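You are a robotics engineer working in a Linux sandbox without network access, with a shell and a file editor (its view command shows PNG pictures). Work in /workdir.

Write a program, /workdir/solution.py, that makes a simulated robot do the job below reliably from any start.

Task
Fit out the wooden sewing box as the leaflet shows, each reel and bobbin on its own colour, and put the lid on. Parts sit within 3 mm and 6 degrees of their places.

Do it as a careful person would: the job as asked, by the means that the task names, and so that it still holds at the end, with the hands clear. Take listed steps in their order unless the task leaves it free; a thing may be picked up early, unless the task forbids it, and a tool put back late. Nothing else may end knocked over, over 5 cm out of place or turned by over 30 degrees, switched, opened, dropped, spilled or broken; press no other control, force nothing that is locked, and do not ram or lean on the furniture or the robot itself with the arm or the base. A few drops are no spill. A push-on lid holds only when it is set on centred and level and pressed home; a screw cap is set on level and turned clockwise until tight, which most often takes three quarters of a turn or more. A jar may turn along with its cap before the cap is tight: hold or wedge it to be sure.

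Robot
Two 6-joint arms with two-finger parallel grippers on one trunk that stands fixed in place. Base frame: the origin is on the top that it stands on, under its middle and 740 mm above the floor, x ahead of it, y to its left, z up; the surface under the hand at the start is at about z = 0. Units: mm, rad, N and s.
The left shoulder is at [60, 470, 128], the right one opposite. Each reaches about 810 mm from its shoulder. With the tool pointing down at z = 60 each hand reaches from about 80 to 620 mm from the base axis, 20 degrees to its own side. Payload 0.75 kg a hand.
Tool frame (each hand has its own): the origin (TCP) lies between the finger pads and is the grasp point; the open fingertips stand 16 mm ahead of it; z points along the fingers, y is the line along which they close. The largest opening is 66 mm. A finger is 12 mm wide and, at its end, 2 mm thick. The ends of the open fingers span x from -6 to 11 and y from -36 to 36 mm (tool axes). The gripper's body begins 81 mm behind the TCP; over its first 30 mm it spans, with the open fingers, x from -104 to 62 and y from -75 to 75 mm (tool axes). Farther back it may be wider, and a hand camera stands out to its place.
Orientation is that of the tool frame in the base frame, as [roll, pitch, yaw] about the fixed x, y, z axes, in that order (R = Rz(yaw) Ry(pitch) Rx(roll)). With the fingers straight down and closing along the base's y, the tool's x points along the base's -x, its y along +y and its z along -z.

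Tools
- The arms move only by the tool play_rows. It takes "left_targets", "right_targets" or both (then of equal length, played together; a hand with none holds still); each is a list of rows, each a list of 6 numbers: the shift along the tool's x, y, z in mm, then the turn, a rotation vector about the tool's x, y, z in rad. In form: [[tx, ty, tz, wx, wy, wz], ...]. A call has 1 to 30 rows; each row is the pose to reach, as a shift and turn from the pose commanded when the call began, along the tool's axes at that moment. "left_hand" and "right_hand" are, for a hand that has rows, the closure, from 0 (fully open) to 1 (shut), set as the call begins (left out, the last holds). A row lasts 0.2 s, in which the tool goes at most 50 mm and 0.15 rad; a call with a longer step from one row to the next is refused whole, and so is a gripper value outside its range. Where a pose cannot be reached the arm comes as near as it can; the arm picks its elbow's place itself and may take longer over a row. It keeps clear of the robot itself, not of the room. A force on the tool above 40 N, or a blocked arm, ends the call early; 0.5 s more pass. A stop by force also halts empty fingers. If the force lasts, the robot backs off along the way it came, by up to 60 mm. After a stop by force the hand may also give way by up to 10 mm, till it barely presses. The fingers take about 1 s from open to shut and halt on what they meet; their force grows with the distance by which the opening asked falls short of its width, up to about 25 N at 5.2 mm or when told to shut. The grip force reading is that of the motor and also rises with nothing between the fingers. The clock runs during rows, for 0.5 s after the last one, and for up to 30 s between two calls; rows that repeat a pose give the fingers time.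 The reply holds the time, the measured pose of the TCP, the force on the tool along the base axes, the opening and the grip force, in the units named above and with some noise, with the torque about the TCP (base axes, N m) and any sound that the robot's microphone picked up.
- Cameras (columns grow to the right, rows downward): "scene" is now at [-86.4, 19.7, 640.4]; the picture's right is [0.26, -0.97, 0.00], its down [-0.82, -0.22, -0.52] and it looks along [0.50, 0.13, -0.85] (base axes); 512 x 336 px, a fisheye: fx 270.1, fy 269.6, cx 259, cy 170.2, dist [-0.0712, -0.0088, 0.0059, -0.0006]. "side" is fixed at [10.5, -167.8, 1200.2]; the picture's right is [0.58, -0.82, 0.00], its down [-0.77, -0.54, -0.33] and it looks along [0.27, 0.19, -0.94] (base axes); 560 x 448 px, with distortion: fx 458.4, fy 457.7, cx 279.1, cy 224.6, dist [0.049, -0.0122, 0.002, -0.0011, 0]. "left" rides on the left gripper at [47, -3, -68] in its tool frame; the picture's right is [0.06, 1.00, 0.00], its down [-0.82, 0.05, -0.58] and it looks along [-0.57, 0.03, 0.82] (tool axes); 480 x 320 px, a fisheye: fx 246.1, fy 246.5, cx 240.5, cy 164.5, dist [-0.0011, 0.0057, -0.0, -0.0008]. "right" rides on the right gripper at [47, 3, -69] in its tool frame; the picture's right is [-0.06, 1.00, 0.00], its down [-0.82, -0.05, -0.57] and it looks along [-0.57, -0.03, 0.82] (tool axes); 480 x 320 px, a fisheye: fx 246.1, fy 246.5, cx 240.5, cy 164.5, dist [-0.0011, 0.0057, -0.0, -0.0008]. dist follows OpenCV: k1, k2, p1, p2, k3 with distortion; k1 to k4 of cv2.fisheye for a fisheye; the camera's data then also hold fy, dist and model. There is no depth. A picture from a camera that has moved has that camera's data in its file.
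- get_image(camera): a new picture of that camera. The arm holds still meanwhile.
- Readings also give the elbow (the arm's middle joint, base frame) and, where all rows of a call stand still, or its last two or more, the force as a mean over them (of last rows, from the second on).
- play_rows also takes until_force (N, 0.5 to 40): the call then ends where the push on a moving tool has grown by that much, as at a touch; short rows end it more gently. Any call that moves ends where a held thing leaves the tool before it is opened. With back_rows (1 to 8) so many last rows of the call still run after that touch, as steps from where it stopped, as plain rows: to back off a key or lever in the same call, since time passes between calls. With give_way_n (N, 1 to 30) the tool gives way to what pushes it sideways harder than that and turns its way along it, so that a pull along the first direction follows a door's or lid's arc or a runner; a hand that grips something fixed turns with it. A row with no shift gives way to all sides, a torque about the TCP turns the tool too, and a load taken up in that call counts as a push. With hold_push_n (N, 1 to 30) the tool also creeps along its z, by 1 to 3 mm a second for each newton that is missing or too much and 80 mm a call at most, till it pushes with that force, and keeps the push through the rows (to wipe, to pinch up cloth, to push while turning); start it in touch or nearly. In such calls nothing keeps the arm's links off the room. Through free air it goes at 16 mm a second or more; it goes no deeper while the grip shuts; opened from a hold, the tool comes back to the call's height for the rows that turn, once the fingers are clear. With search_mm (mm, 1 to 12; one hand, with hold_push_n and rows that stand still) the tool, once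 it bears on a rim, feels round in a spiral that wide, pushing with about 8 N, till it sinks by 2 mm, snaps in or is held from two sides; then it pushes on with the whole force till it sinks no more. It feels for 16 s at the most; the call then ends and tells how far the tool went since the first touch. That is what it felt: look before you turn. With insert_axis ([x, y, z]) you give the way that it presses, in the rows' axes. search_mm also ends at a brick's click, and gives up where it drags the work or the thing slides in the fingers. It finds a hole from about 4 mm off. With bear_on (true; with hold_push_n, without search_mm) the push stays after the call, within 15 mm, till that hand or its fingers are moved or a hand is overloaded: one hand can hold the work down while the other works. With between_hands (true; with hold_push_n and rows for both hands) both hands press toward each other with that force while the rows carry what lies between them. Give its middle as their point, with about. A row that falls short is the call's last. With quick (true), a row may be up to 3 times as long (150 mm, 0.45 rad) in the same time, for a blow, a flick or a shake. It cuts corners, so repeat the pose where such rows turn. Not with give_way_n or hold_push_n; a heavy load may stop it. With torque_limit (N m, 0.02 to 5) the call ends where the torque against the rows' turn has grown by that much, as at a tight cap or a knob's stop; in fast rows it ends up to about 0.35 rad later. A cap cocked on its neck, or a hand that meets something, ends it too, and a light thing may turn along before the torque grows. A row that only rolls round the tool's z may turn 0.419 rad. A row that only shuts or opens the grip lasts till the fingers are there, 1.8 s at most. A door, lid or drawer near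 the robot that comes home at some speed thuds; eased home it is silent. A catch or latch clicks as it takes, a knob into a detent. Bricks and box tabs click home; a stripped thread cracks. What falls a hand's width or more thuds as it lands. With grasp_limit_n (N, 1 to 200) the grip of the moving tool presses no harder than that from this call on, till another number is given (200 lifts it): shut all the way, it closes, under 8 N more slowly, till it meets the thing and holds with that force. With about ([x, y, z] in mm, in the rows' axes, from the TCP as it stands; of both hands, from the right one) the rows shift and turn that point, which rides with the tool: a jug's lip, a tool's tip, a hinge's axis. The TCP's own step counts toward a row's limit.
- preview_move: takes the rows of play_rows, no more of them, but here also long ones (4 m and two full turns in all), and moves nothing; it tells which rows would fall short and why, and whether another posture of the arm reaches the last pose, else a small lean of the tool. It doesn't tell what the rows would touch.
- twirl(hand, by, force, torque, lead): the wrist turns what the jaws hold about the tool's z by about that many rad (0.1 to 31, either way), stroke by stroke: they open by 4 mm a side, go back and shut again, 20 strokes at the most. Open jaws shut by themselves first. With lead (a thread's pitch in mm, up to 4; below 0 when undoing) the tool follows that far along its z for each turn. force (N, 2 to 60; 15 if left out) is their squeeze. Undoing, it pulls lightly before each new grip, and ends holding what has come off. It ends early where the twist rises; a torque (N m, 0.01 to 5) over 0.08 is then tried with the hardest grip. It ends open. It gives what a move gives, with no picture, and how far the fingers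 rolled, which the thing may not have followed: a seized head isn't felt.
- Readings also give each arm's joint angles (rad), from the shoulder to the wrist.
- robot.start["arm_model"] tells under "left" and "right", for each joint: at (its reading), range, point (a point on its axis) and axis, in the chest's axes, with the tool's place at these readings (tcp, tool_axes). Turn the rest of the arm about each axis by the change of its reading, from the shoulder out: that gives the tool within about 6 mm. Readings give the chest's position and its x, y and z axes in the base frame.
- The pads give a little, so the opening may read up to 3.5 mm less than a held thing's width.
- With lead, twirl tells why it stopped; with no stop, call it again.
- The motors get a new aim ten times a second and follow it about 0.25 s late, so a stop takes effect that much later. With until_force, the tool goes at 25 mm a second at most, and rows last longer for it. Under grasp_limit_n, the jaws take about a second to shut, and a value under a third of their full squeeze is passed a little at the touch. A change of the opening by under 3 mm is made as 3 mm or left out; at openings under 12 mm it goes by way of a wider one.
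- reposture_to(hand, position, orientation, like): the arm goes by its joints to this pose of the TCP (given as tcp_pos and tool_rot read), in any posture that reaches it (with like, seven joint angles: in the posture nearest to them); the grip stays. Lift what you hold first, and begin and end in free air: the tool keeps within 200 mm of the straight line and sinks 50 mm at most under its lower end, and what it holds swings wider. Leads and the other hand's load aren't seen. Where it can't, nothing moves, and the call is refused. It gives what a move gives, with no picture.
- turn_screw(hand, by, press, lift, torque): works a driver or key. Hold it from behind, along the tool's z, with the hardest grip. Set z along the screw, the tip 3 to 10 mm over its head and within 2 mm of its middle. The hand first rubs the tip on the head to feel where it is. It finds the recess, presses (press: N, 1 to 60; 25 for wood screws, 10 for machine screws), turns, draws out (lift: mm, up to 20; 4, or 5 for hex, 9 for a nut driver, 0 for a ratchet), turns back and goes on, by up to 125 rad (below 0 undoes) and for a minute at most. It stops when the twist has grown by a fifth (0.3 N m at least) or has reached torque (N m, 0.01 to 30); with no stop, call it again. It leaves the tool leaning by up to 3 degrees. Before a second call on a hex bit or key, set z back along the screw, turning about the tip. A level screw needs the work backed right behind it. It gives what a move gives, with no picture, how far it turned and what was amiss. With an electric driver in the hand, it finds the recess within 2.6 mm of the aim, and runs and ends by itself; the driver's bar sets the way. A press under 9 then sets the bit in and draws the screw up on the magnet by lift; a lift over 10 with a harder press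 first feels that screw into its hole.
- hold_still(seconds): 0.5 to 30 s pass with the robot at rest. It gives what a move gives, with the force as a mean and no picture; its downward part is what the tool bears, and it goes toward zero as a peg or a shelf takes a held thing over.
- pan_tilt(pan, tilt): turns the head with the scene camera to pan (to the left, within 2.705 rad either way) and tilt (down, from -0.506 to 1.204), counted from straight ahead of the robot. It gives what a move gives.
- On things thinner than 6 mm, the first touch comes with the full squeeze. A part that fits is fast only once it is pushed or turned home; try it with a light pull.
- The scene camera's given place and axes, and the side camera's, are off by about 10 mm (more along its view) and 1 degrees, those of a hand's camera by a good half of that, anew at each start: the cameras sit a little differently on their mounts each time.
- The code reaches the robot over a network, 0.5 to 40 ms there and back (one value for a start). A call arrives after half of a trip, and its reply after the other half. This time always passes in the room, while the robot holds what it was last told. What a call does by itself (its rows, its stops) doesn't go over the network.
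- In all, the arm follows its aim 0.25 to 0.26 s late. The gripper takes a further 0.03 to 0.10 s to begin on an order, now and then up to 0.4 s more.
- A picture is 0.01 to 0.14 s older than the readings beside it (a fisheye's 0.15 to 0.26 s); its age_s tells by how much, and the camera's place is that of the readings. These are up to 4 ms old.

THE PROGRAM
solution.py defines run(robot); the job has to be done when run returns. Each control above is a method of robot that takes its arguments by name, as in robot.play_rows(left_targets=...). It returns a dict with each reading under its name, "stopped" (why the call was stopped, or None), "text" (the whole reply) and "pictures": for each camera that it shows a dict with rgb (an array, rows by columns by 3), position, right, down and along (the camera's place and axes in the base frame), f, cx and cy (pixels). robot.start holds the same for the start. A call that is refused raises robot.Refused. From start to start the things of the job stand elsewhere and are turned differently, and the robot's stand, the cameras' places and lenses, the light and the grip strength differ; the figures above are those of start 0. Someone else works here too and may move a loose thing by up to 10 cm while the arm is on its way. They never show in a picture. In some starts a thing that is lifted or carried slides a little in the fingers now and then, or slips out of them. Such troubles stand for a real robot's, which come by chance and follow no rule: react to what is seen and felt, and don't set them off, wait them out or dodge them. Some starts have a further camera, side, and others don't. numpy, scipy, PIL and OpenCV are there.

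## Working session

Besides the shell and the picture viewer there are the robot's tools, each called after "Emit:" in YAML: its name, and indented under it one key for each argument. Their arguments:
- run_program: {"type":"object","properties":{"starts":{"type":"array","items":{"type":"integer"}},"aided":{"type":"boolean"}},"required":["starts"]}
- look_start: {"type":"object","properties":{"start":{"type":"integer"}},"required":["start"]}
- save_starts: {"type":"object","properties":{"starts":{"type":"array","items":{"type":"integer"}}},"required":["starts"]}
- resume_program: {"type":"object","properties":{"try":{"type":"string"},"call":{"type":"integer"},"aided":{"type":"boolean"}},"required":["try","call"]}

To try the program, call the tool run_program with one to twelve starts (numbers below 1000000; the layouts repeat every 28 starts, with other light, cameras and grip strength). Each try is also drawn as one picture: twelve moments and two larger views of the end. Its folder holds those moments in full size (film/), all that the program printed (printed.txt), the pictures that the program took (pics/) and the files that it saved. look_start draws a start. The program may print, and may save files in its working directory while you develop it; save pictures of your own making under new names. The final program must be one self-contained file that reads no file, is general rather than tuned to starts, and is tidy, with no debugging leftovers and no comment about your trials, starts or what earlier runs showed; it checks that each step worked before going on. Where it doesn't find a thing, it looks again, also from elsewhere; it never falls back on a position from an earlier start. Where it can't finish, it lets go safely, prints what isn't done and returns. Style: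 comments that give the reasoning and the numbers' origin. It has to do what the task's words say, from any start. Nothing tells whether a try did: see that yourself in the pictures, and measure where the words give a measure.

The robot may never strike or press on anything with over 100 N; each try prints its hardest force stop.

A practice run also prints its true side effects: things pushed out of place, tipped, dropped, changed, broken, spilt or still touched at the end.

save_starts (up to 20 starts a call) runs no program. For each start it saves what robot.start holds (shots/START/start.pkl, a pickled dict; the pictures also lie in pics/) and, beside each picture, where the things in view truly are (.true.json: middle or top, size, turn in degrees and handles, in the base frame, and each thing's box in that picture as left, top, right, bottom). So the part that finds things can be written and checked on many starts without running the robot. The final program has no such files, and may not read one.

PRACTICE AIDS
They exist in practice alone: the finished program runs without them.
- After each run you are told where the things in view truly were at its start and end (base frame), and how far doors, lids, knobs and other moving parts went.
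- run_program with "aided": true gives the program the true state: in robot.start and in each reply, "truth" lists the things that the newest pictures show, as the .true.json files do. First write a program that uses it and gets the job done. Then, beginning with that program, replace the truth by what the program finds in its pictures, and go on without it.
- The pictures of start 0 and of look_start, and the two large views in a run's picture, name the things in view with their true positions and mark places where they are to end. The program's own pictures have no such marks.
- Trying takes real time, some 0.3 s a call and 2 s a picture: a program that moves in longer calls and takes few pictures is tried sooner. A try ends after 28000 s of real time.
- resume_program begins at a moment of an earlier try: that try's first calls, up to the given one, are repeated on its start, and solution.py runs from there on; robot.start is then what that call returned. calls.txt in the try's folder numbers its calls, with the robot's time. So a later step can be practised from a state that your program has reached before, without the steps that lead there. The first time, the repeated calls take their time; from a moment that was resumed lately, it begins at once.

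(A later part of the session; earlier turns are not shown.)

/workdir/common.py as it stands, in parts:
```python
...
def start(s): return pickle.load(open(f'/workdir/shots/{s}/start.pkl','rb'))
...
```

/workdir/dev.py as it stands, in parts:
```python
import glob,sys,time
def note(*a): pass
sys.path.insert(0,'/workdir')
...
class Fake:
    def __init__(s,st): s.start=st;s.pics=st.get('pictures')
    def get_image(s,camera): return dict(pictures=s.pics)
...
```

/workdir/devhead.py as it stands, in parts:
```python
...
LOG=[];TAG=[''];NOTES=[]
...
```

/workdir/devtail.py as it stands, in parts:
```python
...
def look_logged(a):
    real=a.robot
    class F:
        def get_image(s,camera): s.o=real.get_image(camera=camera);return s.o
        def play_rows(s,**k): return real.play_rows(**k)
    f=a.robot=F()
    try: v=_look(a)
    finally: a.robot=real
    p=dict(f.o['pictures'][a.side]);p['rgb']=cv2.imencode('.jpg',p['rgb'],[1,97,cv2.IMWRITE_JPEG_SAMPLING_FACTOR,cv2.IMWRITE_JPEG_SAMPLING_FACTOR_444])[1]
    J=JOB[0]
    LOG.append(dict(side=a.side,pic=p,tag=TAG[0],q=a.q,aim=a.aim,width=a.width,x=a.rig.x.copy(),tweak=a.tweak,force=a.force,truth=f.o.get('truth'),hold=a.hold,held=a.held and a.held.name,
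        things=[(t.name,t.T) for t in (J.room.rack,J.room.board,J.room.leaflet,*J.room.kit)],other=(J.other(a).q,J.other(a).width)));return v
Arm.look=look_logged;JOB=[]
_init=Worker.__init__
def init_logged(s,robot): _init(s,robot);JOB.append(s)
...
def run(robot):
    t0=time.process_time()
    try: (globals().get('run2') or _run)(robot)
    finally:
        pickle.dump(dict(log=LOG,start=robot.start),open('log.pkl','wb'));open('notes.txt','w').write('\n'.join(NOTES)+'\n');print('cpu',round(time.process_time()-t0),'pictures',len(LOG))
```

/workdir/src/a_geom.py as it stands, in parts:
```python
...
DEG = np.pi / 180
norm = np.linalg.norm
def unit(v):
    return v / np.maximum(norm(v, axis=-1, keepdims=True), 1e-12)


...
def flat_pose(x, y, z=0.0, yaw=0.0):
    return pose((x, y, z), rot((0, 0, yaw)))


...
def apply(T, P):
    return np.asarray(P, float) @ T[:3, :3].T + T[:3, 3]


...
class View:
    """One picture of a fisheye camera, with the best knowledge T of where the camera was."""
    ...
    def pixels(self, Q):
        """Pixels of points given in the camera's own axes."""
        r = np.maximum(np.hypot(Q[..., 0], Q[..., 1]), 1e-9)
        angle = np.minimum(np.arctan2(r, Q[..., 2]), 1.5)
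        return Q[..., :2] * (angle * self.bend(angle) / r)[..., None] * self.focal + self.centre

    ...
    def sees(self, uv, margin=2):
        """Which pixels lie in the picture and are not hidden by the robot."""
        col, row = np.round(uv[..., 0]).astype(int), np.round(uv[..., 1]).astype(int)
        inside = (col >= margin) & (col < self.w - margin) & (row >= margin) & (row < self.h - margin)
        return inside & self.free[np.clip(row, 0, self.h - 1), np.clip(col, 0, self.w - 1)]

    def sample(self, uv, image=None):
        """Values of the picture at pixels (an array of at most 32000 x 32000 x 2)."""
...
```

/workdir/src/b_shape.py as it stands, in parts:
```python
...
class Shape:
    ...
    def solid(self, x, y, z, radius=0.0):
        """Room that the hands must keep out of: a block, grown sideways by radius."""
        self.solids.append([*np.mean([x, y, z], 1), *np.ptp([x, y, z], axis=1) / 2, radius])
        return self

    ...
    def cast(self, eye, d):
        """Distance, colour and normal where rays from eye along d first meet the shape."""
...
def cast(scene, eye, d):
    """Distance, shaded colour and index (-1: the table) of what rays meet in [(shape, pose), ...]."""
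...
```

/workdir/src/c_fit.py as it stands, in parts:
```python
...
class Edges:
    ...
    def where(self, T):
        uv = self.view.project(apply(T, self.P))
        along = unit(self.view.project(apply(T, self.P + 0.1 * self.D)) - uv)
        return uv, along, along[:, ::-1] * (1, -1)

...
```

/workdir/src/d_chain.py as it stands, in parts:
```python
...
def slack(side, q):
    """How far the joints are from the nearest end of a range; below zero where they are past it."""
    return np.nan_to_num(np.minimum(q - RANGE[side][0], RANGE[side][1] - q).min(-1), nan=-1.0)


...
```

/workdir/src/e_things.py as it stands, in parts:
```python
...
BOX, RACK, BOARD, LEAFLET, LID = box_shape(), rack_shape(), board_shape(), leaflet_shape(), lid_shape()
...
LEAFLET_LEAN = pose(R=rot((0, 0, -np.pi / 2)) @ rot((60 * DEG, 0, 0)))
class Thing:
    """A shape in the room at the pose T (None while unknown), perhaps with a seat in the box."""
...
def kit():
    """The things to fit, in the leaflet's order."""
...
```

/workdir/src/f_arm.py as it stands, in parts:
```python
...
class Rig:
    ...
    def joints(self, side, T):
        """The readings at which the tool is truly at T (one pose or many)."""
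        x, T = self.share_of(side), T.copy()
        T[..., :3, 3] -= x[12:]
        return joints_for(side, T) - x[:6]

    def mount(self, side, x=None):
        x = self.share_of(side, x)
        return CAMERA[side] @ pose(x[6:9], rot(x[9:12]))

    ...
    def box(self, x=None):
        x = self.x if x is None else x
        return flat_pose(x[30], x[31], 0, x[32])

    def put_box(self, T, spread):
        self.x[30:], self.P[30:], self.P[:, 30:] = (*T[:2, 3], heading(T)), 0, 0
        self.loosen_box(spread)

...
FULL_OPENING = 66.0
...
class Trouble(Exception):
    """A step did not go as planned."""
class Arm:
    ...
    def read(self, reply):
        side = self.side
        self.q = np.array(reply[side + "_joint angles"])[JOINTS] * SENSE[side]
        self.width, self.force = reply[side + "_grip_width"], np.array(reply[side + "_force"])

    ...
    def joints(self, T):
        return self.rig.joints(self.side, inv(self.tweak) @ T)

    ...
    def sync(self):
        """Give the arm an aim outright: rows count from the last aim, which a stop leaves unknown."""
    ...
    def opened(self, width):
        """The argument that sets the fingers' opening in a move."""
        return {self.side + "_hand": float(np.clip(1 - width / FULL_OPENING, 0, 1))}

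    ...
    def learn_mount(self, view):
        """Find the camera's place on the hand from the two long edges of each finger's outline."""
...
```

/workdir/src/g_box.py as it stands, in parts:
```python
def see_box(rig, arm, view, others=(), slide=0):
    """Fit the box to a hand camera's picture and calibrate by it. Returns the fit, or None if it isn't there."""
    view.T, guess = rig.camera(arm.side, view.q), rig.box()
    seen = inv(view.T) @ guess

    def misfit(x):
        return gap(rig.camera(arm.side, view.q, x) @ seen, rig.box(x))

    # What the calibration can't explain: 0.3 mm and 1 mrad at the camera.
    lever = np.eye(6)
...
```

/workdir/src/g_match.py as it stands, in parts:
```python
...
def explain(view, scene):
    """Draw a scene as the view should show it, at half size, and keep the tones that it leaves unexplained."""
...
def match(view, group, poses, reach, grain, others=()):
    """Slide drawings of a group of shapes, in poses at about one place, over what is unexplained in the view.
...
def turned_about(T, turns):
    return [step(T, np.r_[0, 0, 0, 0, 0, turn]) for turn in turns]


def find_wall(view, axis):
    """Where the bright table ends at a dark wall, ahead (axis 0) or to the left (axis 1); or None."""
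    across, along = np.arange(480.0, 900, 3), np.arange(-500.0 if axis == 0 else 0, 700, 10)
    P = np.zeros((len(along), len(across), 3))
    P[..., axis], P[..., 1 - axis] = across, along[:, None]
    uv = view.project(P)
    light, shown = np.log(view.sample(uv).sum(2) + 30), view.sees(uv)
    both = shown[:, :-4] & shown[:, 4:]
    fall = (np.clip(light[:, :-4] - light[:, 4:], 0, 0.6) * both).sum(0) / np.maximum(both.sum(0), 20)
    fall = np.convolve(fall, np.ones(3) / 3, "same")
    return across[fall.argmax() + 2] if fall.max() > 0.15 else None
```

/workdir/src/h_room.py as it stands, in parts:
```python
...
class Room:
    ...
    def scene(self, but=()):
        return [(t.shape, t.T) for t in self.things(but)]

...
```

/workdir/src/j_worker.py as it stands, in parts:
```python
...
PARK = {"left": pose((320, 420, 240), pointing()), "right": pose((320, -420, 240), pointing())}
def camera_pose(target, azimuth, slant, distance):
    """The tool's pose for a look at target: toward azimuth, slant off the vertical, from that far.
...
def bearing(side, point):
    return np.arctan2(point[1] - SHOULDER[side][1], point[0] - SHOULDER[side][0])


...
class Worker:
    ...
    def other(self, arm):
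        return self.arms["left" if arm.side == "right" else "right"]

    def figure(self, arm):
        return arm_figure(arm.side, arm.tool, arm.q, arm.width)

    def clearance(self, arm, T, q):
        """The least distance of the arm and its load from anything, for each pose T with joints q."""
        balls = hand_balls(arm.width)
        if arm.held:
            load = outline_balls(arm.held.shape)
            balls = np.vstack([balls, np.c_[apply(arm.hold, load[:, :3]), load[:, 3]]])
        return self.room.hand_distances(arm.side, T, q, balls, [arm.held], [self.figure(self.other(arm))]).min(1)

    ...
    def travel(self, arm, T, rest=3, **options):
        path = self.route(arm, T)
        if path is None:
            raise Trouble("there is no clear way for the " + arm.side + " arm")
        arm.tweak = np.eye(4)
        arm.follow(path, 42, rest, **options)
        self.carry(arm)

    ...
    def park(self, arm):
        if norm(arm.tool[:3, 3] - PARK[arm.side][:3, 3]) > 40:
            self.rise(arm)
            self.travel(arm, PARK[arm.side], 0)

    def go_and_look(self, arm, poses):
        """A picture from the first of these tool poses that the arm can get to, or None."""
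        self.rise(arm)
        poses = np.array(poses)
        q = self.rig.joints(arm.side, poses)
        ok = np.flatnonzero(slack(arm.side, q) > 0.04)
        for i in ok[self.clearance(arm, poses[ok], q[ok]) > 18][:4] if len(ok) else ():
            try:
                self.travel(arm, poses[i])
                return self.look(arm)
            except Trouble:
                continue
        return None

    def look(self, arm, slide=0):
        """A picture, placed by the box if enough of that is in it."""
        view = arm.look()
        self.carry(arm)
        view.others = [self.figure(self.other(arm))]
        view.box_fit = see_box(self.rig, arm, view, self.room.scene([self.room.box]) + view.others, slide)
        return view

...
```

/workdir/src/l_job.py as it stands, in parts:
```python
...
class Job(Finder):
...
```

```bash
cd /workdir; python - <<'EOF'
s=open('src/g_match.py').read()
s=s.replace("""    light, shown = np.log(view.sample(uv).sum(2) + 30), view.sees(uv)
    both = shown[:, :-4] & shown[:, 4:]
    fall = (np.clip(light[:, :-4] - light[:, 4:], 0, 0.6) * both).sum(0) / np.maximum(both.sum(0), 20)
    fall = np.convolve(fall, np.ones(3) / 3, "same")
    return across[fall.argmax() + 2] if fall.max() > 0.15 else None
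""","""    light, shown = np.log(view.sample(uv).sum(2) + 30), view.sees(uv)
    shown &= (cast(scene, view.T[:3, 3], unit(P.reshape(-1, 3) - view.T[:3, 3]))[2] < 0).reshape(shown.shape)
    both = shown[:, :-6] & shown[:, 6:]
    fall = (np.clip(light[:, :-6] - light[:, 6:], -0.4, 0.4) * both).sum(0) / np.maximum(both.sum(0), 20)
    fall = np.convolve(fall, np.ones(5) / 5, "same")
    return across[fall.argmax() + 3] if fall.max() > 0.15 else None
""").replace("def find_wall(view, axis):","def find_wall(view, axis, scene):")
open('src/g_match.py','w').write(s)
EOF
cat > src/k_find.py <<'EOF'
# ----------------------------------------------------------------------------------------------
# Finding the things
# ----------------------------------------------------------------------------------------------
WALL = Shape().solid((0, 300), (-1500, 1500), (0, 1200))
# The rack's three slots lie 32 mm apart; the long divider stands in an outer one.
RACK_SLOTS = [flat_pose(0, y, 8) for y in (-32, 0, 32)]
TABLE_POINTS = np.array([(x, y, 15.0) for x in range(-20, 680, 25) for y in range(-500, 660, 25)])


class Finder(Worker):
    def __init__(self, robot):
        super().__init__(robot)
        self.lens = {}

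    def head_view(self):
        """A picture of the whole table, with the arms out of the way."""
        self.robot.pan_tilt(pan=0.0, tilt=1.05)
        self.robot.hold_still(seconds=0.5)
        view = View(self.robot.get_image(camera="scene")["pictures"]["scene"])
        view.others = [self.figure(arm) for arm in self.arms.values()]
        return view

    def find_large(self, view, group, yaws, but, lying=np.eye(4), centres=((330, -300), (330, 0), (330, 300))):
        """The correlation and the pose of a large thing's best match anywhere in the head's view."""
        explain(view, self.room.scene(but) + view.others)
        rough = [found for x, y in centres
                 for found in match(view, group, [flat_pose(x, y, 0, yaw) @ lying for yaw in yaws], 230, 6)]
        fine = [found for _, T in sorted(rough, key=lambda f: -f[0])[:4]
                for found in match(view, group, turned_about(T, np.arange(-2, 3) * 3 * DEG), 16, 4)]
        return max(fine, key=lambda f: f[0], default=(0, None))

    def find_box(self, view):
        score, T = self.find_large(view, [(BOX, np.eye(4))], np.arange(24) * 15 * DEG, [self.room.box, *self.room.kit])
        note("box", score)
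        if score < 0.55:
            raise Trouble("the box is not to be seen")
        self.rig.put_box(T, 20)

    def find_walls(self, view):
        for axis in (0, 1):
            at = find_wall(view, axis, self.room.scene() + view.others)
            note("wall", axis, at)
            if at:
                wall = self.room.walls.setdefault(axis, Thing("wall", WALL))
                wall.T = flat_pose(0, 0, 0, axis * np.pi / 2) @ flat_pose(at - 25, 0)

    def overview(self):
        room, view, own = self.room, self.head_view(), np.eye(4)
        self.find_box(view)
        filled = [(RACK, own)] + [(thing.shape, slot) for thing, slot in zip(room.kit, RACK_SLOTS)]
        for thing, group, yaws, least in ((room.rack, filled, np.arange(24) * 15, 0.55), (room.kit[-1], [(LID, own)], np.arange(18) * 10, 0.5),
                                          (room.board, [(BOARD, own)], np.arange(-3, 4) * 10, 0.25)):
            score, T = self.find_large(view, group, yaws * DEG, [thing])
            note(thing.name, score)
            thing.T = T if score > least else None
            if thing is room.rack and thing.T is not None:
                for divider, slot in zip(room.kit, RACK_SLOTS):
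                    divider.T = T @ slot
        score, T = self.find_large(view, [(LEAFLET, own)], np.arange(-3, 4) * 8 * DEG, [room.leaflet], LEAFLET_LEAN, [(540, 40)])
        note("leaflet", score)
        room.leaflet.T = T if score > 0.35 else None
        self.find_walls(view)

    def calibrate(self, arm):
        """Look at the box from six sides: that tells the arm's errors, and where the box is."""
        seen = 0
        for turn, slant, distance in ((0, 30, 280), (0.8, 25, 260), (-0.8, 25, 260), (0, 50, 300), (1.6, 20, 230), (-1.6, 20, 230)):
            middle = apply(self.rig.box(), (0, 0, 30))
            poses = [camera_pose(middle, bearing(arm.side, middle) + turn * k, (slant + more) * DEG, distance + farther)
                     for k in (1, 0.7) for more, farther in ((0, 0), (12, 0), (12, 50), (25, 50))]
            view = self.go_and_look(arm, poses, (55, 30, 20)[min(seen, 2)])
            seen += bool(view and view.box_fit)
            note("calibrate", arm.side, view and view.box_fit and (view.box_fit.count, round(view.box_fit.share, 2), round(view.box_fit.surprise)))
        return seen

    def showing(self, lens, cameras):
        """How well each of these camera poses shows each of the table's points, from 0 to 1."""
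        Q = np.einsum("npi,nij->npj", TABLE_POINTS - cameras[:, None, :3, 3], cameras[:, :3, :3]).astype(np.float32)
        return lens.sees(lens.pixels(Q)) * np.clip((520 - norm(Q, axis=2)) / 150, 0, 1).astype(np.float32)

    def sweep(self, weights, done):
        """Take the pictures that show the most of the table's points by their weights, till done() holds."""
        options = []
        for arm in self.arms.values():
            poses = np.array([camera_pose(np.array([x, y, 0.0]), bearing(arm.side, (x, y)) + turn, slant * DEG, 320)
                              for x in range(110, 600, 90) for y in range(-440, 600, 90)
                              for turn in (-1.5, -0.75, 0, 0.75, 1.5) for slant in (10, 30)])
            poses = poses[slack(arm.side, self.rig.joints(arm.side, poses)) > 0.08]
            options.append((arm, poses, self.showing(self.lens[arm.side], poses @ self.rig.mount(arm.side))))
        need, last = np.ones(len(TABLE_POINTS), np.float32), None
        while not done():
            gains = [np.minimum(shown, need) @ weights * (1.5 if arm is last else 1) for arm, _, shown in options]
            (arm, poses, shown), gain = max(zip(options, gains), key=lambda o: o[1].max())
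            if gain.max() < 4 * weights.mean():
                return
            order, last = np.argsort(-gain)[:12], arm
            self.park(self.other(arm))
            view = self.go_and_look(arm, poses[order], opening=FULL_OPENING)
            shown[order] = 0
            if view:
                self.notice(view)
                rays = TABLE_POINTS - view.T[:3, 3]
                clear = cast(self.room.scene(self.room.kit), view.T[:3, 3], unit(rays))[0] > norm(rays, axis=1) - 30
                need = np.maximum(need - self.showing(self.lens[arm.side], view.T[None])[0] * np.where(clear, 0.8, 0.2), 0)
                note("sweep", arm.side, gain.max(), need.mean())

    def notice(self, view):
        pass

    def get_ready(self):
        for arm in self.arms.values():
            arm.sync()
            self.travel(arm, PARK[arm.side], **arm.opened(FULL_OPENING))
            view = arm.look()
            note("mount", arm.learn_mount(view).share)
            # What the camera shows well: 12 px clear of the fingers and of the picture's rim.
            view.free = cv2.erode(view.free.astype(np.uint8), np.ones((25, 25)), borderValue=0) > 0
            self.lens[arm.side] = view
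        self.overview()
        for arm in self.arms.values():
            self.calibrate(arm)
            self.park(arm)
EOF
python - <<'EOF'
s=open('/workdir/src/j_worker.py').read()
s=s.replace("def go_and_look(self, arm, poses):","def go_and_look(self, arm, poses, slide=0, opening=FULL_OPENING):")
s=s.replace("""                self.travel(arm, poses[i])
                return self.look(arm)""","""                self.travel(arm, poses[i], **arm.opened(opening))
                return self.look(arm, slide)""")
open('/workdir/src/j_worker.py','w').write(s)
s=open('/workdir/devtail.py').read()
s=s.replace("_init=Worker.__init__","""_hv=Finder.head_view
HEAD=[]
def hv(s):
    v=_hv(s);HEAD.append(copy.copy(v));HEAD[-1].smooth=HEAD[-1].others=None;HEAD[-1]=HEAD[-1].__dict__;return v
Finder.head_view=hv
_init=Worker.__init__""").replace("dict(log=LOG,","dict(log=LOG,head=HEAD,")
s=s.replace("for t in (J.room.rack,J.room.board,J.room.leaflet,*J.room.kit)],","for t in (J.room.rack,J.room.board,J.room.leaflet,*J.room.kit)],seated=[t.seated for t in J.room.kit],walls={k:w.T for k,w in J.room.walls.items()},")
open('/workdir/devtail.py','w').write(s)
EOF
cat > exp5.py <<'EOF'
def run2(robot):
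    J=Job(robot);room=J.room
    J.get_ready();TAG[0]='sweep'
    J.sweep(np.ones(len(TABLE_POINTS),np.float32),lambda:False)
    tr={}
    for e in LOG:
        for t in e['truth'] or (): tr[t['name']]=t
    a=J.arms['left'];J.park(J.arms['right'])
    for t in tr.values():
        if t.get('tilt',0)>3 or 'thimble' in t['name']:
            TAG[0]=t['name'];p=np.array(t['centre'],float)
            for turn,slant in ((0,10),(1,40),(-1,40)):
                J.go_and_look(a,[camera_pose(p,bearing('left',p)+turn*k+o,(slant+m)*DEG,200+f) for o in (0,np.pi) for k in (1,.6,1.5) for m in (0,-15,15,-30) for f in (0,40)])
    J.park(a)
EOF
./build exp5.py; cat > tmp/b3.py <<'EOF'
from dev import *
class R(Fake):
    def pan_tilt(s,**k): pass
    def hold_still(s,**k): pass
import builtins
def note(*a): print(*a)
J=Job(R(start(0)));t=time.time();J.overview();print(time.time()-t)
a=J.arms['left'];v=a.look();v.free = cv2.erode(v.free.astype(np.uint8), np.ones((25, 25)), borderValue=0) > 0;J.lens={'left':v,'right':v}
def gal(arm,poses,slide=0,opening=0):
    poses=np.array(poses);q=J.rig.joints(arm.side,poses);ok=np.flatnonzero(slack(arm.side,q)>.04);ok=ok[J.clearance(arm,poses[ok],q[ok])>18]
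    if not len(ok): print('none');return None
    w=copy.copy(v);w.T=poses[ok[0]]@J.rig.mount(arm.side);print(arm.side,poses[ok[0]][:3,3]);return w
J.go_and_look=gal;J.park=lambda a:0
J.sweep(np.ones(len(TABLE_POINTS),np.float32),lambda:False);print(time.time()-t)
EOF
sed -i 's/^def note(\*a): pass/VERB=[0]\ndef note(*a):\n    if VERB[0]: print(*["%.2f"%x if isinstance(x,(float,np.floating)) else x for x in a])/' dev.py; sed -i 's/^def note.*print(\*a)/VERB[0]=1/' tmp/b3.py; ./py tmp/b3.py
```

```text
box 0.87
rack 0.84
lid 0.91
board 0.47
leaflet 0.70
wall 0 753.00
wall 1 624.00
3.7811875343322754
left [175.25 284.65 237.82]
sweep left 254.06 0.85
left [311.67  22.83 237.82]
sweep left 322.11 0.73
left [451.16 443.29 237.82]
sweep left 283.20 0.61
right [ 287.97 -285.1   237.82]
sweep right 210.90 0.48
right [ 453.73 -150.78  237.82]
sweep right 182.54 0.41
right [ 121.4  -462.46  237.82]
sweep right 156.27 0.34
right [328.6    8.44 214.87]
sweep right 124.35 0.30
left [377.44 434.95 237.82]
sweep left 103.04 0.24
left [200.36 423.48 214.87]
sweep left 94.33 0.20
left [454.36 174.13 214.87]
sweep left 76.48 0.18
left [470.63 314.88 214.87]
sweep left 62.04 0.16
right [ 456.96 -238.46  237.82]
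sweep right 47.82 0.13
right [177.62 -91.54 237.82]
sweep right 48.73 0.11
right [ 477.21 -144.58  214.87]
sweep right 37.05 0.10
right [ 214.68 -543.97  214.87]
sweep right 28.36 0.09
left [370.81 346.56 237.82]
sweep left 24.90 0.08
left [176.41 198.8  237.82]
sweep left 25.93 0.07
left [472.31 114.98 214.87]
sweep left 22.02 0.06
left [241.43 276.91 214.87]
sweep left 17.31 0.05
left [275.61 111.29 214.87]
sweep left 13.00 0.05
right [ 469.96 -224.02  214.87]
sweep right 12.72 0.04
right [ 155.6  -265.15  214.87]
sweep right 13.11 0.04
right [ 284.98 -415.32  237.82]
sweep right 8.99 0.03
left [240.95 457.16 214.87]
sweep left 7.58 0.03
left [391.29 302.51 237.82]
sweep left 8.38 0.02
left [279.95 393.09 237.82]
sweep left 6.97 0.02
left [191.09 123.55 237.82]
sweep left 5.71 0.02
left [278.03 355.68 214.87]
sweep left 4.95 0.02
right [ 450.26 -273.13  214.87]
sweep right 4.35 0.01
4.199717283248901
```

```bash
cd /workdir; sed -i 's/if gain.max() < 4 \* weights.mean():/if gain.max() < 30 * weights.mean():/' src/k_find.py; ./build exp5.py
```

```text
(no output)
```

Emit:
run_program:
  starts: [1,3,5,6,10,14,15,16,21,23]
  aided: true

```text
start 1: the program ran to its end; ended at 176 s after 83 calls; force stops 0; side effects: none; picture: runs/018_start1/film.png
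truly, at the start (base frame, mm): wooden sewing box middle [326.0, 56.0, 34.0], turned -92.0 degrees; long divider middle [348.0, -200.0, 30.0], turned -16.0 degrees; short divider middle [357.0, -169.0, 30.0], turned -16.0 degrees; short divider middle [366.0, -138.0, 30.0], turned -16.0 degrees; red cotton reel middle [514.0, 368.0, 22.0], turned 116.0 degrees; red plastic bobbin middle [354.0, 265.0, 21.0], turned -90.0 degrees; blue cotton reel middle [476.0, 44.0, 22.0], turned -44.0 degrees; blue plastic bobbin middle [354.0, 445.0, 21.0], turned -90.0 degrees; green cotton reel middle [218.0, 501.0, 22.0], turned -79.0 degrees; green plastic bobbin middle [354.0, 385.0, 21.0], turned -90.0 degrees; yellow cotton reel middle [555.0, 301.0, 22.0], turned 9.0 degrees; yellow plastic bobbin middle [354.0, 325.0, 21.0], turned -90.0 degrees; pincushion middle [222.0, 400.0, 22.0], turned 59.0 degrees; round tape measure middle [107.0, 178.0, 11.0], turned 139.0 degrees; silver thimble middle [392.0, 332.0, 19.0], turned 41.0 degrees; needle case middle [192.0, 212.0, 25.0], turned -151.0 degrees
truly, at the end (base frame, mm): wooden sewing box middle [326.0, 56.0, 34.0], turned -92.0 degrees; long divider middle [348.0, -200.0, 30.0], turned -16.0 degrees; short divider middle [357.0, -169.0, 30.0], turned -16.0 degrees; short divider middle [366.0, -138.0, 30.0], turned -16.0 degrees; red cotton reel middle [514.0, 368.0, 22.0], turned 116.0 degrees; red plastic bobbin middle [354.0, 265.0, 21.0], turned -90.0 degrees; blue cotton reel middle [476.0, 44.0, 22.0], turned -44.0 degrees; blue plastic bobbin middle [354.0, 445.0, 21.0], turned -90.0 degrees; green cotton reel middle [218.0, 501.0, 22.0], turned -79.0 degrees; green plastic bobbin middle [354.0, 385.0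, 21.0], turned -90.0 degrees; yellow cotton reel middle [555.0, 301.0, 22.0], turned 9.0 degrees; yellow plastic bobbin middle [354.0, 325.0, 21.0], turned -90.0 degrees; pincushion middle [222.0, 400.0, 22.0], turned 59.0 degrees; round tape measure middle [107.0, 178.0, 11.0], turned 139.0 degrees; silver thimble middle [392.0, 332.0, 19.0], turned 41.0 degrees; needle case middle [192.0, 212.0, 25.0], turned -151.0 degrees
cpu 12 pictures 35

start 3: the program ran to its end; ended at 168 s after 78 calls; force stops 0; side effects: none; picture: runs/018_start3/film.png
truly, at the start (base frame, mm): wooden sewing box middle [286.0, -12.0, 34.0], turned -87.0 degrees; long divider middle [327.0, -264.0, 30.0], turned -8.0 degrees; short divider middle [332.0, -233.0, 30.0], turned -8.0 degrees; short divider middle [336.0, -201.0, 30.0], turned -8.0 degrees; red cotton reel middle [209.0, 469.0, 22.0], turned 5.0 degrees; red plastic bobbin middle [354.0, 215.0, 21.0], turned -90.0 degrees; blue cotton reel middle [109.0, 115.0, 22.0], turned -70.0 degrees; blue plastic bobbin middle [354.0, 395.0, 21.0], turned -90.0 degrees; green cotton reel middle [604.0, 291.0, 22.0], turned 30.0 degrees; green plastic bobbin middle [354.0, 335.0, 21.0], turned -90.0 degrees; yellow cotton reel middle [490.0, 356.0, 22.0], turned -84.0 degrees; yellow plastic bobbin middle [354.0, 275.0, 21.0], turned -90.0 degrees; pincushion middle [57.0, 198.0, 18.0], turned -68.0 degrees; round tape measure middle [272.0, 184.0, 19.0], turned 103.0 degrees; silver thimble middle [382.0, 153.0, 9.0], turned -29.0 degrees; needle case middle [181.0, 374.0, 25.0], turned -39.0 degrees
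truly, at the end (base frame, mm): wooden sewing box middle [286.0, -12.0, 34.0], turned -87.0 degrees; long divider middle [327.0, -264.0, 30.0], turned -8.0 degrees; short divider middle [332.0, -233.0, 30.0], turned -8.0 degrees; short divider middle [336.0, -201.0, 30.0], turned -8.0 degrees; red cotton reel middle [209.0, 469.0, 22.0], turned 5.0 degrees; red plastic bobbin middle [354.0, 215.0, 21.0], turned -90.0 degrees; blue cotton reel middle [109.0, 115.0, 22.0], turned -70.0 degrees; blue plastic bobbin middle [354.0, 395.0, 21.0], turned -90.0 degrees; green cotton reel middle [604.0, 291.0, 22.0], turned 30.0 degrees; green plastic bobbin middle [354.0, 335.0, 21.0], turned -90.0 degrees; yellow cotton reel middle [490.0, 356.0, 22.0], turned -84.0 degrees; yellow plastic bobbin middle [354.0, 275.0, 21.0], turned -90.0 degrees; pincushion middle [57.0, 198.0, 18.0], turned -68.0 degrees; round tape measure middle [272.0, 184.0, 19.0], turned 103.0 degrees; silver thimble middle [382.0, 153.0, 9.0], turned -29.0 degrees; needle case middle [181.0, 374.0, 25.0], turned -39.0 degrees
cpu 12 pictures 33

start 5: the program ran to its end; ended at 200 s after 88 calls; force stops 0; side effects: none; picture: runs/018_start5/film.png
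truly, at the start (base frame, mm): wooden sewing box middle [272.0, 1.0, 34.0], turned -92.0 degrees; long divider middle [358.0, -277.0, 30.0], turned -4.0 degrees; short divider middle [360.0, -245.0, 30.0], turned -4.0 degrees; short divider middle [362.0, -213.0, 30.0], turned -4.0 degrees; red cotton reel middle [257.0, 378.0, 30.0], turned 80.0 degrees; red plastic bobbin middle [304.0, 215.0, 21.0], turned -90.0 degrees; blue cotton reel middle [166.0, 380.0, 14.0], turned -85.0 degrees; blue plastic bobbin middle [304.0, 395.0, 21.0], turned -90.0 degrees; green cotton reel middle [68.0, 127.0, 22.0], turned -22.0 degrees; green plastic bobbin middle [304.0, 335.0, 21.0], turned -90.0 degrees; yellow cotton reel middle [420.0, 100.0, 22.0], turned -133.0 degrees; yellow plastic bobbin middle [304.0, 275.0, 21.0], turned -90.0 degrees; pincushion middle [524.0, 360.0, 18.0], turned 108.0 degrees; round tape measure middle [357.0, 462.0, 11.0], turned 52.0 degrees; silver thimble middle [448.0, 294.0, 11.0], turned -7.0 degrees; needle case middle [216.0, 330.0, 33.0], turned -32.0 degrees
truly, at the end (base frame, mm): wooden sewing box middle [272.0, 1.0, 34.0], turned -92.0 degrees; long divider middle [358.0, -277.0, 30.0], turned -4.0 degrees; short divider middle [360.0, -245.0, 30.0], turned -4.0 degrees; short divider middle [362.0, -213.0, 30.0], turned -4.0 degrees; red cotton reel middle [257.0, 378.0, 30.0], turned 80.0 degrees; red plastic bobbin middle [304.0, 215.0, 21.0], turned -90.0 degrees; blue cotton reel middle [166.0, 380.0, 14.0], turned -85.0 degrees; blue plastic bobbin middle [304.0, 395.0, 21.0], turned -90.0 degrees; green cotton reel middle [68.0, 127.0, 22.0], turned -22.0 degrees; green plastic bobbin middle [304.0, 335.0, 21.0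], turned -90.0 degrees; yellow cotton reel middle [420.0, 100.0, 22.0], turned -133.0 degrees; yellow plastic bobbin middle [304.0, 275.0, 21.0], turned -90.0 degrees; pincushion middle [524.0, 360.0, 18.0], turned 108.0 degrees; round tape measure middle [357.0, 462.0, 11.0], turned 52.0 degrees; silver thimble middle [448.0, 294.0, 11.0], turned -7.0 degrees; needle case middle [216.0, 330.0, 33.0], turned -32.0 degrees
cpu 13 pictures 37

start 6: the program ran to its end; ended at 174 s after 82 calls; force stops 0; side effects: none; picture: runs/018_start6/film.png
truly, at the start (base frame, mm): wooden sewing box middle [262.0, -10.0, 34.0], turned -91.0 degrees; long divider middle [320.0, -301.0, 30.0], turned 6.0 degrees; short divider middle [316.0, -269.0, 30.0], turned 6.0 degrees; short divider middle [313.0, -237.0, 30.0], turned 6.0 degrees; red cotton reel middle [163.0, 310.0, 30.0], turned -154.0 degrees; red plastic bobbin middle [268.0, 217.0, 21.0], turned -93.0 degrees; blue cotton reel middle [488.0, 296.0, 22.0], turned -144.0 degrees; blue plastic bobbin middle [278.0, 397.0, 21.0], turned -93.0 degrees; green cotton reel middle [240.0, 167.0, 25.0], turned -173.0 degrees; green plastic bobbin middle [275.0, 337.0, 21.0], turned -93.0 degrees; yellow cotton reel middle [415.0, 309.0, 22.0], turned -149.0 degrees; yellow plastic bobbin middle [272.0, 277.0, 21.0], turned -93.0 degrees; pincushion middle [348.0, 531.0, 18.0], turned -160.0 degrees; round tape measure middle [198.0, 526.0, 11.0], turned -127.0 degrees; silver thimble middle [528.0, 402.0, 11.0], turned 45.0 degrees; needle case middle [201.0, 421.0, 33.0], turned 122.0 degrees
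truly, at the end (base frame, mm): wooden sewing box middle [262.0, -10.0, 34.0], turned -91.0 degrees; long divider middle [320.0, -301.0, 30.0], turned 6.0 degrees; short divider middle [316.0, -269.0, 30.0], turned 6.0 degrees; short divider middle [313.0, -237.0, 30.0], turned 6.0 degrees; red cotton reel middle [163.0, 310.0, 30.0], turned -154.0 degrees; red plastic bobbin middle [268.0, 217.0, 21.0], turned -93.0 degrees; blue cotton reel middle [488.0, 296.0, 22.0], turned -144.0 degrees; blue plastic bobbin middle [278.0, 397.0, 21.0], turned -93.0 degrees; green cotton reel middle [240.0, 167.0, 25.0], turned -173.0 degrees; green plastic bobbin middle [275.0, 337.0, 21.0], turned -93.0 degrees; yellow cotton reel middle [415.0, 309.0, 22.0], turned -149.0 degrees; yellow plastic bobbin middle [272.0, 277.0, 21.0], turned -93.0 degrees; pincushion middle [348.0, 531.0, 18.0], turned -160.0 degrees; round tape measure middle [198.0, 526.0, 11.0], turned -127.0 degrees; silver thimble middle [528.0, 402.0, 11.0], turned 45.0 degrees; needle case middle [201.0, 421.0, 33.0], turned 122.0 degrees
cpu 12 pictures 35

start 10: the program ran to its end; ended at 187 s after 93 calls; force stops 0; side effects: none; picture: runs/018_start10/film.png
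truly, at the start (base frame, mm): wooden sewing box middle [320.0, -33.0, 34.0], turned -172.0 degrees; long divider middle [332.0, -251.0, 30.0], turned -6.0 degrees; short divider middle [335.0, -219.0, 30.0], turned -6.0 degrees; short divider middle [338.0, -187.0, 30.0], turned -6.0 degrees; red cotton reel middle [430.0, 492.0, 22.0], turned 23.0 degrees; red plastic bobbin middle [354.0, 215.0, 21.0], turned -90.0 degrees; blue cotton reel middle [116.0, 103.0, 22.0], turned -158.0 degrees; blue plastic bobbin middle [354.0, 395.0, 21.0], turned -90.0 degrees; green cotton reel middle [346.0, 148.0, 14.0], turned 177.0 degrees; green plastic bobbin middle [354.0, 335.0, 21.0], turned -90.0 degrees; yellow cotton reel middle [456.0, 131.0, 22.0], turned -66.0 degrees; yellow plastic bobbin middle [354.0, 275.0, 21.0], turned -90.0 degrees; pincushion middle [118.0, 219.0, 18.0], turned 105.0 degrees; round tape measure middle [236.0, 411.0, 18.0], turned -129.0 degrees; silver thimble middle [252.0, 262.0, 19.0], turned 93.0 degrees; needle case middle [208.0, 338.0, 9.0], turned -89.0 degrees
truly, at the end (base frame, mm): wooden sewing box middle [320.0, -33.0, 34.0], turned -172.0 degrees; long divider middle [332.0, -251.0, 30.0], turned -6.0 degrees; short divider middle [335.0, -219.0, 30.0], turned -6.0 degrees; short divider middle [338.0, -187.0, 30.0], turned -6.0 degrees; red cotton reel middle [430.0, 492.0, 22.0], turned 23.0 degrees; red plastic bobbin middle [354.0, 215.0, 21.0], turned -90.0 degrees; blue cotton reel middle [116.0, 103.0, 22.0], turned -158.0 degrees; blue plastic bobbin middle [354.0, 395.0, 21.0], turned -90.0 degrees; green cotton reel middle [346.0, 148.0, 14.0], turned 177.0 degrees; green plastic bobbin middle [354.0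, 335.0, 21.0], turned -90.0 degrees; yellow cotton reel middle [456.0, 131.0, 22.0], turned -66.0 degrees; yellow plastic bobbin middle [354.0, 275.0, 21.0], turned -90.0 degrees; pincushion middle [118.0, 219.0, 18.0], turned 105.0 degrees; round tape measure middle [236.0, 411.0, 18.0], turned -129.0 degrees; silver thimble middle [252.0, 262.0, 19.0], turned 93.0 degrees; needle case middle [208.0, 338.0, 9.0], turned -89.0 degrees
cpu 12 pictures 40

start 14: the program ran to its end; ended at 185 s after 92 calls; force stops 0; side effects: none; picture: runs/018_start14/film.png
truly, at the start (base frame, mm): wooden sewing box middle [262.0, 41.0, 34.0], turned -82.0 degrees; long divider middle [364.0, -207.0, 30.0], turned 0.0 degrees; short divider middle [364.0, -175.0, 30.0], turned 0.0 degrees; short divider middle [364.0, -143.0, 30.0], turned 0.0 degrees; red cotton reel middle [557.0, 317.0, 22.0], turned 7.0 degrees; red plastic bobbin middle [336.0, 285.0, 21.0], turned -90.0 degrees; blue cotton reel middle [462.0, 363.0, 14.0], turned 89.0 degrees; blue plastic bobbin middle [334.0, 465.0, 21.0], turned -90.0 degrees; green cotton reel middle [346.0, 556.0, 22.0], turned -73.0 degrees; green plastic bobbin middle [335.0, 405.0, 21.0], turned -90.0 degrees; yellow cotton reel middle [427.0, 162.0, 22.0], turned -140.0 degrees; yellow plastic bobbin middle [335.0, 345.0, 21.0], turned -90.0 degrees; pincushion middle [268.0, 520.0, 21.0], turned 76.0 degrees; round tape measure middle [216.0, 282.0, 18.0], turned -91.0 degrees; silver thimble middle [230.0, 394.0, 19.0], turned -14.0 degrees; needle case middle [177.0, 223.0, 25.0], turned -38.0 degrees
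truly, at the end (base frame, mm): wooden sewing box middle [262.0, 41.0, 34.0], turned -82.0 degrees; long divider middle [364.0, -207.0, 30.0], turned 0.0 degrees; short divider middle [364.0, -175.0, 30.0], turned 0.0 degrees; short divider middle [364.0, -143.0, 30.0], turned 0.0 degrees; red cotton reel middle [557.0, 317.0, 22.0], turned 7.0 degrees; red plastic bobbin middle [336.0, 285.0, 21.0], turned -90.0 degrees; blue cotton reel middle [462.0, 363.0, 14.0], turned 89.0 degrees; blue plastic bobbin middle [334.0, 465.0, 21.0], turned -90.0 degrees; green cotton reel middle [346.0, 556.0, 22.0], turned -73.0 degrees; green plastic bobbin middle [335.0, 405.0, 21.0], turned -90.0 degrees; yellow cotton reel middle [427.0, 162.0, 22.0], turned -140.0 degrees; yellow plastic bobbin middle [335.0, 345.0, 21.0], turned -90.0 degrees; pincushion middle [268.0, 520.0, 21.0], turned 76.0 degrees; round tape measure middle [216.0, 282.0, 18.0], turned -91.0 degrees; silver thimble middle [230.0, 394.0, 19.0], turned -14.0 degrees; needle case middle [177.0, 223.0, 25.0], turned -38.0 degrees
cpu 13 pictures 40

start 15: the program ran to its end; ended at 185 s after 86 calls; force stops 0; side effects: none; picture: runs/018_start15/film.png
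truly, at the start (base frame, mm): wooden sewing box middle [339.0, 39.0, 34.0], turned -88.0 degrees; long divider middle [277.0, -205.0, 30.0], turned 2.0 degrees; short divider middle [276.0, -173.0, 30.0], turned 2.0 degrees; short divider middle [275.0, -142.0, 30.0], turned 2.0 degrees; red cotton reel middle [462.0, 285.0, 14.0], turned -92.0 degrees; red plastic bobbin middle [343.0, 250.0, 21.0], turned -88.0 degrees; blue cotton reel middle [191.0, 343.0, 14.0], turned 91.0 degrees; blue plastic bobbin middle [337.0, 430.0, 21.0], turned -88.0 degrees; green cotton reel middle [457.0, 510.0, 22.0], turned 155.0 degrees; green plastic bobbin middle [339.0, 370.0, 21.0], turned -88.0 degrees; yellow cotton reel middle [475.0, 66.0, 22.0], turned -73.0 degrees; yellow plastic bobbin middle [341.0, 310.0, 21.0], turned -88.0 degrees; pincushion middle [177.0, 554.0, 18.0], turned -102.0 degrees; round tape measure middle [229.0, 241.0, 19.0], turned 48.0 degrees; silver thimble middle [491.0, 210.0, 11.0], turned 178.0 degrees; needle case middle [505.0, 304.0, 25.0], turned -123.0 degrees
truly, at the end (base frame, mm): wooden sewing box middle [339.0, 39.0, 34.0], turned -88.0 degrees; long divider middle [277.0, -205.0, 30.0], turned 2.0 degrees; short divider middle [276.0, -173.0, 30.0], turned 2.0 degrees; short divider middle [275.0, -142.0, 30.0], turned 2.0 degrees; red cotton reel middle [462.0, 285.0, 14.0], turned -92.0 degrees; red plastic bobbin middle [343.0, 250.0, 21.0], turned -88.0 degrees; blue cotton reel middle [191.0, 343.0, 14.0], turned 91.0 degrees; blue plastic bobbin middle [337.0, 430.0, 21.0], turned -88.0 degrees; green cotton reel middle [457.0, 510.0, 22.0], turned 155.0 degrees; green plastic bobbin middle [339.0, 370.0, 21.0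], turned -88.0 degrees; yellow cotton reel middle [475.0, 66.0, 22.0], turned -73.0 degrees; yellow plastic bobbin middle [341.0, 310.0, 21.0], turned -88.0 degrees; pincushion middle [177.0, 554.0, 18.0], turned -102.0 degrees; round tape measure middle [229.0, 241.0, 19.0], turned 48.0 degrees; silver thimble middle [491.0, 210.0, 11.0], turned 178.0 degrees; needle case middle [505.0, 304.0, 25.0], turned -123.0 degrees
cpu 13 pictures 37

start 16: the program ran to its end; ended at 184 s after 87 calls; force stops 0; side effects: none; picture: runs/018_start16/film.png
truly, at the start (base frame, mm): wooden sewing box middle [305.0, 16.0, 34.0], turned 0.0 degrees; long divider middle [312.0, -205.0, 30.0], turned 21.0 degrees; short divider middle [300.0, -175.0, 30.0], turned 21.0 degrees; short divider middle [289.0, -146.0, 30.0], turned 21.0 degrees; red cotton reel middle [493.0, 210.0, 22.0], turned 78.0 degrees; red plastic bobbin middle [354.0, 215.0, 21.0], turned -90.0 degrees; blue cotton reel middle [570.0, 365.0, 22.0], turned 91.0 degrees; blue plastic bobbin middle [354.0, 395.0, 21.0], turned -90.0 degrees; green cotton reel middle [342.0, 511.0, 22.0], turned 170.0 degrees; green plastic bobbin middle [354.0, 335.0, 21.0], turned -90.0 degrees; yellow cotton reel middle [198.0, 182.0, 22.0], turned 19.0 degrees; yellow plastic bobbin middle [354.0, 275.0, 21.0], turned -90.0 degrees; pincushion middle [260.0, 426.0, 26.0], turned 127.0 degrees; round tape measure middle [381.0, 160.0, 15.0], turned 164.0 degrees; silver thimble middle [433.0, 263.0, 19.0], turned -53.0 degrees; needle case middle [414.0, 455.0, 9.0], turned -1.0 degrees
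truly, at the end (base frame, mm): wooden sewing box middle [277.0, 6.0, 34.0], turned 1.0 degrees; long divider middle [312.0, -205.0, 30.0], turned 21.0 degrees; short divider middle [300.0, -175.0, 30.0], turned 21.0 degrees; short divider middle [289.0, -146.0, 30.0], turned 21.0 degrees; red cotton reel middle [493.0, 210.0, 22.0], turned 78.0 degrees; red plastic bobbin middle [354.0, 215.0, 21.0], turned -90.0 degrees; blue cotton reel middle [570.0, 365.0, 22.0], turned 91.0 degrees; blue plastic bobbin middle [354.0, 395.0, 21.0], turned -90.0 degrees; green cotton reel middle [342.0, 511.0, 22.0], turned 170.0 degrees; green plastic bobbin middle [354.0, 335.0, 21.0], turned -90.0 degrees; yellow cotton reel middle [198.0, 182.0, 22.0], turned 19.0 degrees; yellow plastic bobbin middle [354.0, 275.0, 21.0], turned -90.0 degrees; pincushion middle [260.0, 426.0, 26.0], turned 127.0 degrees; round tape measure middle [381.0, 160.0, 15.0], turned 164.0 degrees; silver thimble middle [433.0, 263.0, 19.0], turned -53.0 degrees; needle case middle [414.0, 455.0, 9.0], turned -1.0 degrees
cpu 12 pictures 36

start 21: the program ran to its end; ended at 163 s after 80 calls; force stops 0; side effects: none; picture: runs/018_start21/film.png
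truly, at the start (base frame, mm): wooden sewing box middle [246.0, 42.0, 34.0], turned -167.0 degrees; long divider middle [324.0, -207.0, 30.0], turned 2.0 degrees; short divider middle [322.0, -175.0, 30.0], turned 2.0 degrees; short divider middle [321.0, -143.0, 30.0], turned 2.0 degrees; red cotton reel middle [467.0, 344.0, 22.0], turned 151.0 degrees; red plastic bobbin middle [354.0, 265.0, 21.0], turned -90.0 degrees; blue cotton reel middle [119.0, 204.0, 22.0], turned 90.0 degrees; blue plastic bobbin middle [354.0, 445.0, 21.0], turned -90.0 degrees; green cotton reel middle [553.0, 462.0, 22.0], turned -17.0 degrees; green plastic bobbin middle [354.0, 385.0, 21.0], turned -90.0 degrees; yellow cotton reel middle [491.0, 210.0, 22.0], turned 103.0 degrees; yellow plastic bobbin middle [354.0, 325.0, 21.0], turned -90.0 degrees; pincushion middle [231.0, 461.0, 23.0], turned 66.0 degrees; round tape measure middle [165.0, 346.0, 11.0], turned 47.0 degrees; silver thimble middle [341.0, 204.0, 9.0], turned 179.0 degrees; needle case middle [292.0, 392.0, 33.0], turned -153.0 degrees
truly, at the end (base frame, mm): wooden sewing box middle [246.0, 42.0, 34.0], turned -167.0 degrees; long divider middle [324.0, -207.0, 30.0], turned 2.0 degrees; short divider middle [322.0, -175.0, 30.0], turned 2.0 degrees; short divider middle [321.0, -143.0, 30.0], turned 2.0 degrees; red cotton reel middle [467.0, 344.0, 22.0], turned 151.0 degrees; red plastic bobbin middle [354.0, 265.0, 21.0], turned -90.0 degrees; blue cotton reel middle [119.0, 204.0, 22.0], turned 90.0 degrees; blue plastic bobbin middle [354.0, 445.0, 21.0], turned -90.0 degrees; green cotton reel middle [553.0, 462.0, 22.0], turned -17.0 degrees; green plastic bobbin middle [354.0, 385.0, 21.0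], turned -90.0 degrees; yellow cotton reel middle [491.0, 210.0, 22.0], turned 103.0 degrees; yellow plastic bobbin middle [354.0, 325.0, 21.0], turned -90.0 degrees; pincushion middle [231.0, 461.0, 23.0], turned 66.0 degrees; round tape measure middle [165.0, 346.0, 11.0], turned 47.0 degrees; silver thimble middle [341.0, 204.0, 9.0], turned 179.0 degrees; needle case middle [292.0, 392.0, 33.0], turned -153.0 degrees
cpu 12 pictures 33

start 23: the program ran to its end; ended at 157 s after 73 calls; force stops 0; side effects: none; picture: runs/018_start23/film.png
truly, at the start (base frame, mm): wooden sewing box middle [217.0, 45.0, 34.0], turned -91.0 degrees; long divider middle [330.0, -217.0, 30.0], turned 17.0 degrees; short divider middle [320.0, -186.0, 30.0], turned 17.0 degrees; short divider middle [311.0, -156.0, 30.0], turned 17.0 degrees; red cotton reel middle [436.0, 169.0, 22.0], turned -74.0 degrees; red plastic bobbin middle [354.0, 265.0, 21.0], turned -90.0 degrees; blue cotton reel middle [292.0, 208.0, 14.0], turned 180.0 degrees; blue plastic bobbin middle [354.0, 445.0, 21.0], turned -90.0 degrees; green cotton reel middle [406.0, 355.0, 30.0], turned -1.0 degrees; green plastic bobbin middle [354.0, 385.0, 21.0], turned -90.0 degrees; yellow cotton reel middle [313.0, 397.0, 30.0], turned -175.0 degrees; yellow plastic bobbin middle [354.0, 325.0, 21.0], turned -90.0 degrees; pincushion middle [117.0, 296.0, 18.0], turned -158.0 degrees; round tape measure middle [343.0, 550.0, 11.0], turned -178.0 degrees; silver thimble middle [214.0, 439.0, 11.0], turned -144.0 degrees; needle case middle [343.0, 166.0, 25.0], turned 89.0 degrees
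truly, at the end (base frame, mm): wooden sewing box middle [217.0, 45.0, 34.0], turned -91.0 degrees; long divider middle [330.0, -217.0, 30.0], turned 17.0 degrees; short divider middle [320.0, -186.0, 30.0], turned 17.0 degrees; short divider middle [311.0, -156.0, 30.0], turned 17.0 degrees; red cotton reel middle [436.0, 169.0, 22.0], turned -74.0 degrees; red plastic bobbin middle [354.0, 265.0, 21.0], turned -90.0 degrees; blue cotton reel middle [292.0, 208.0, 14.0], turned 180.0 degrees; blue plastic bobbin middle [354.0, 445.0, 21.0], turned -90.0 degrees; green cotton reel middle [406.0, 355.0, 30.0], turned -1.0 degrees; green plastic bobbin middle [354.0, 385.0, 21.0], turned -90.0 degrees; yellow cotton reel middle [313.0, 397.0, 30.0], turned -175.0 degrees; yellow plastic bobbin middle [354.0, 325.0, 21.0], turned -90.0 degrees; pincushion middle [117.0, 296.0, 18.0], turned -158.0 degrees; round tape measure middle [343.0, 550.0, 11.0], turned -178.0 degrees; silver thimble middle [214.0, 439.0, 11.0], turned -144.0 degrees; needle case middle [343.0, 166.0, 25.0], turned 89.0 degrees
cpu 11 pictures 30
```

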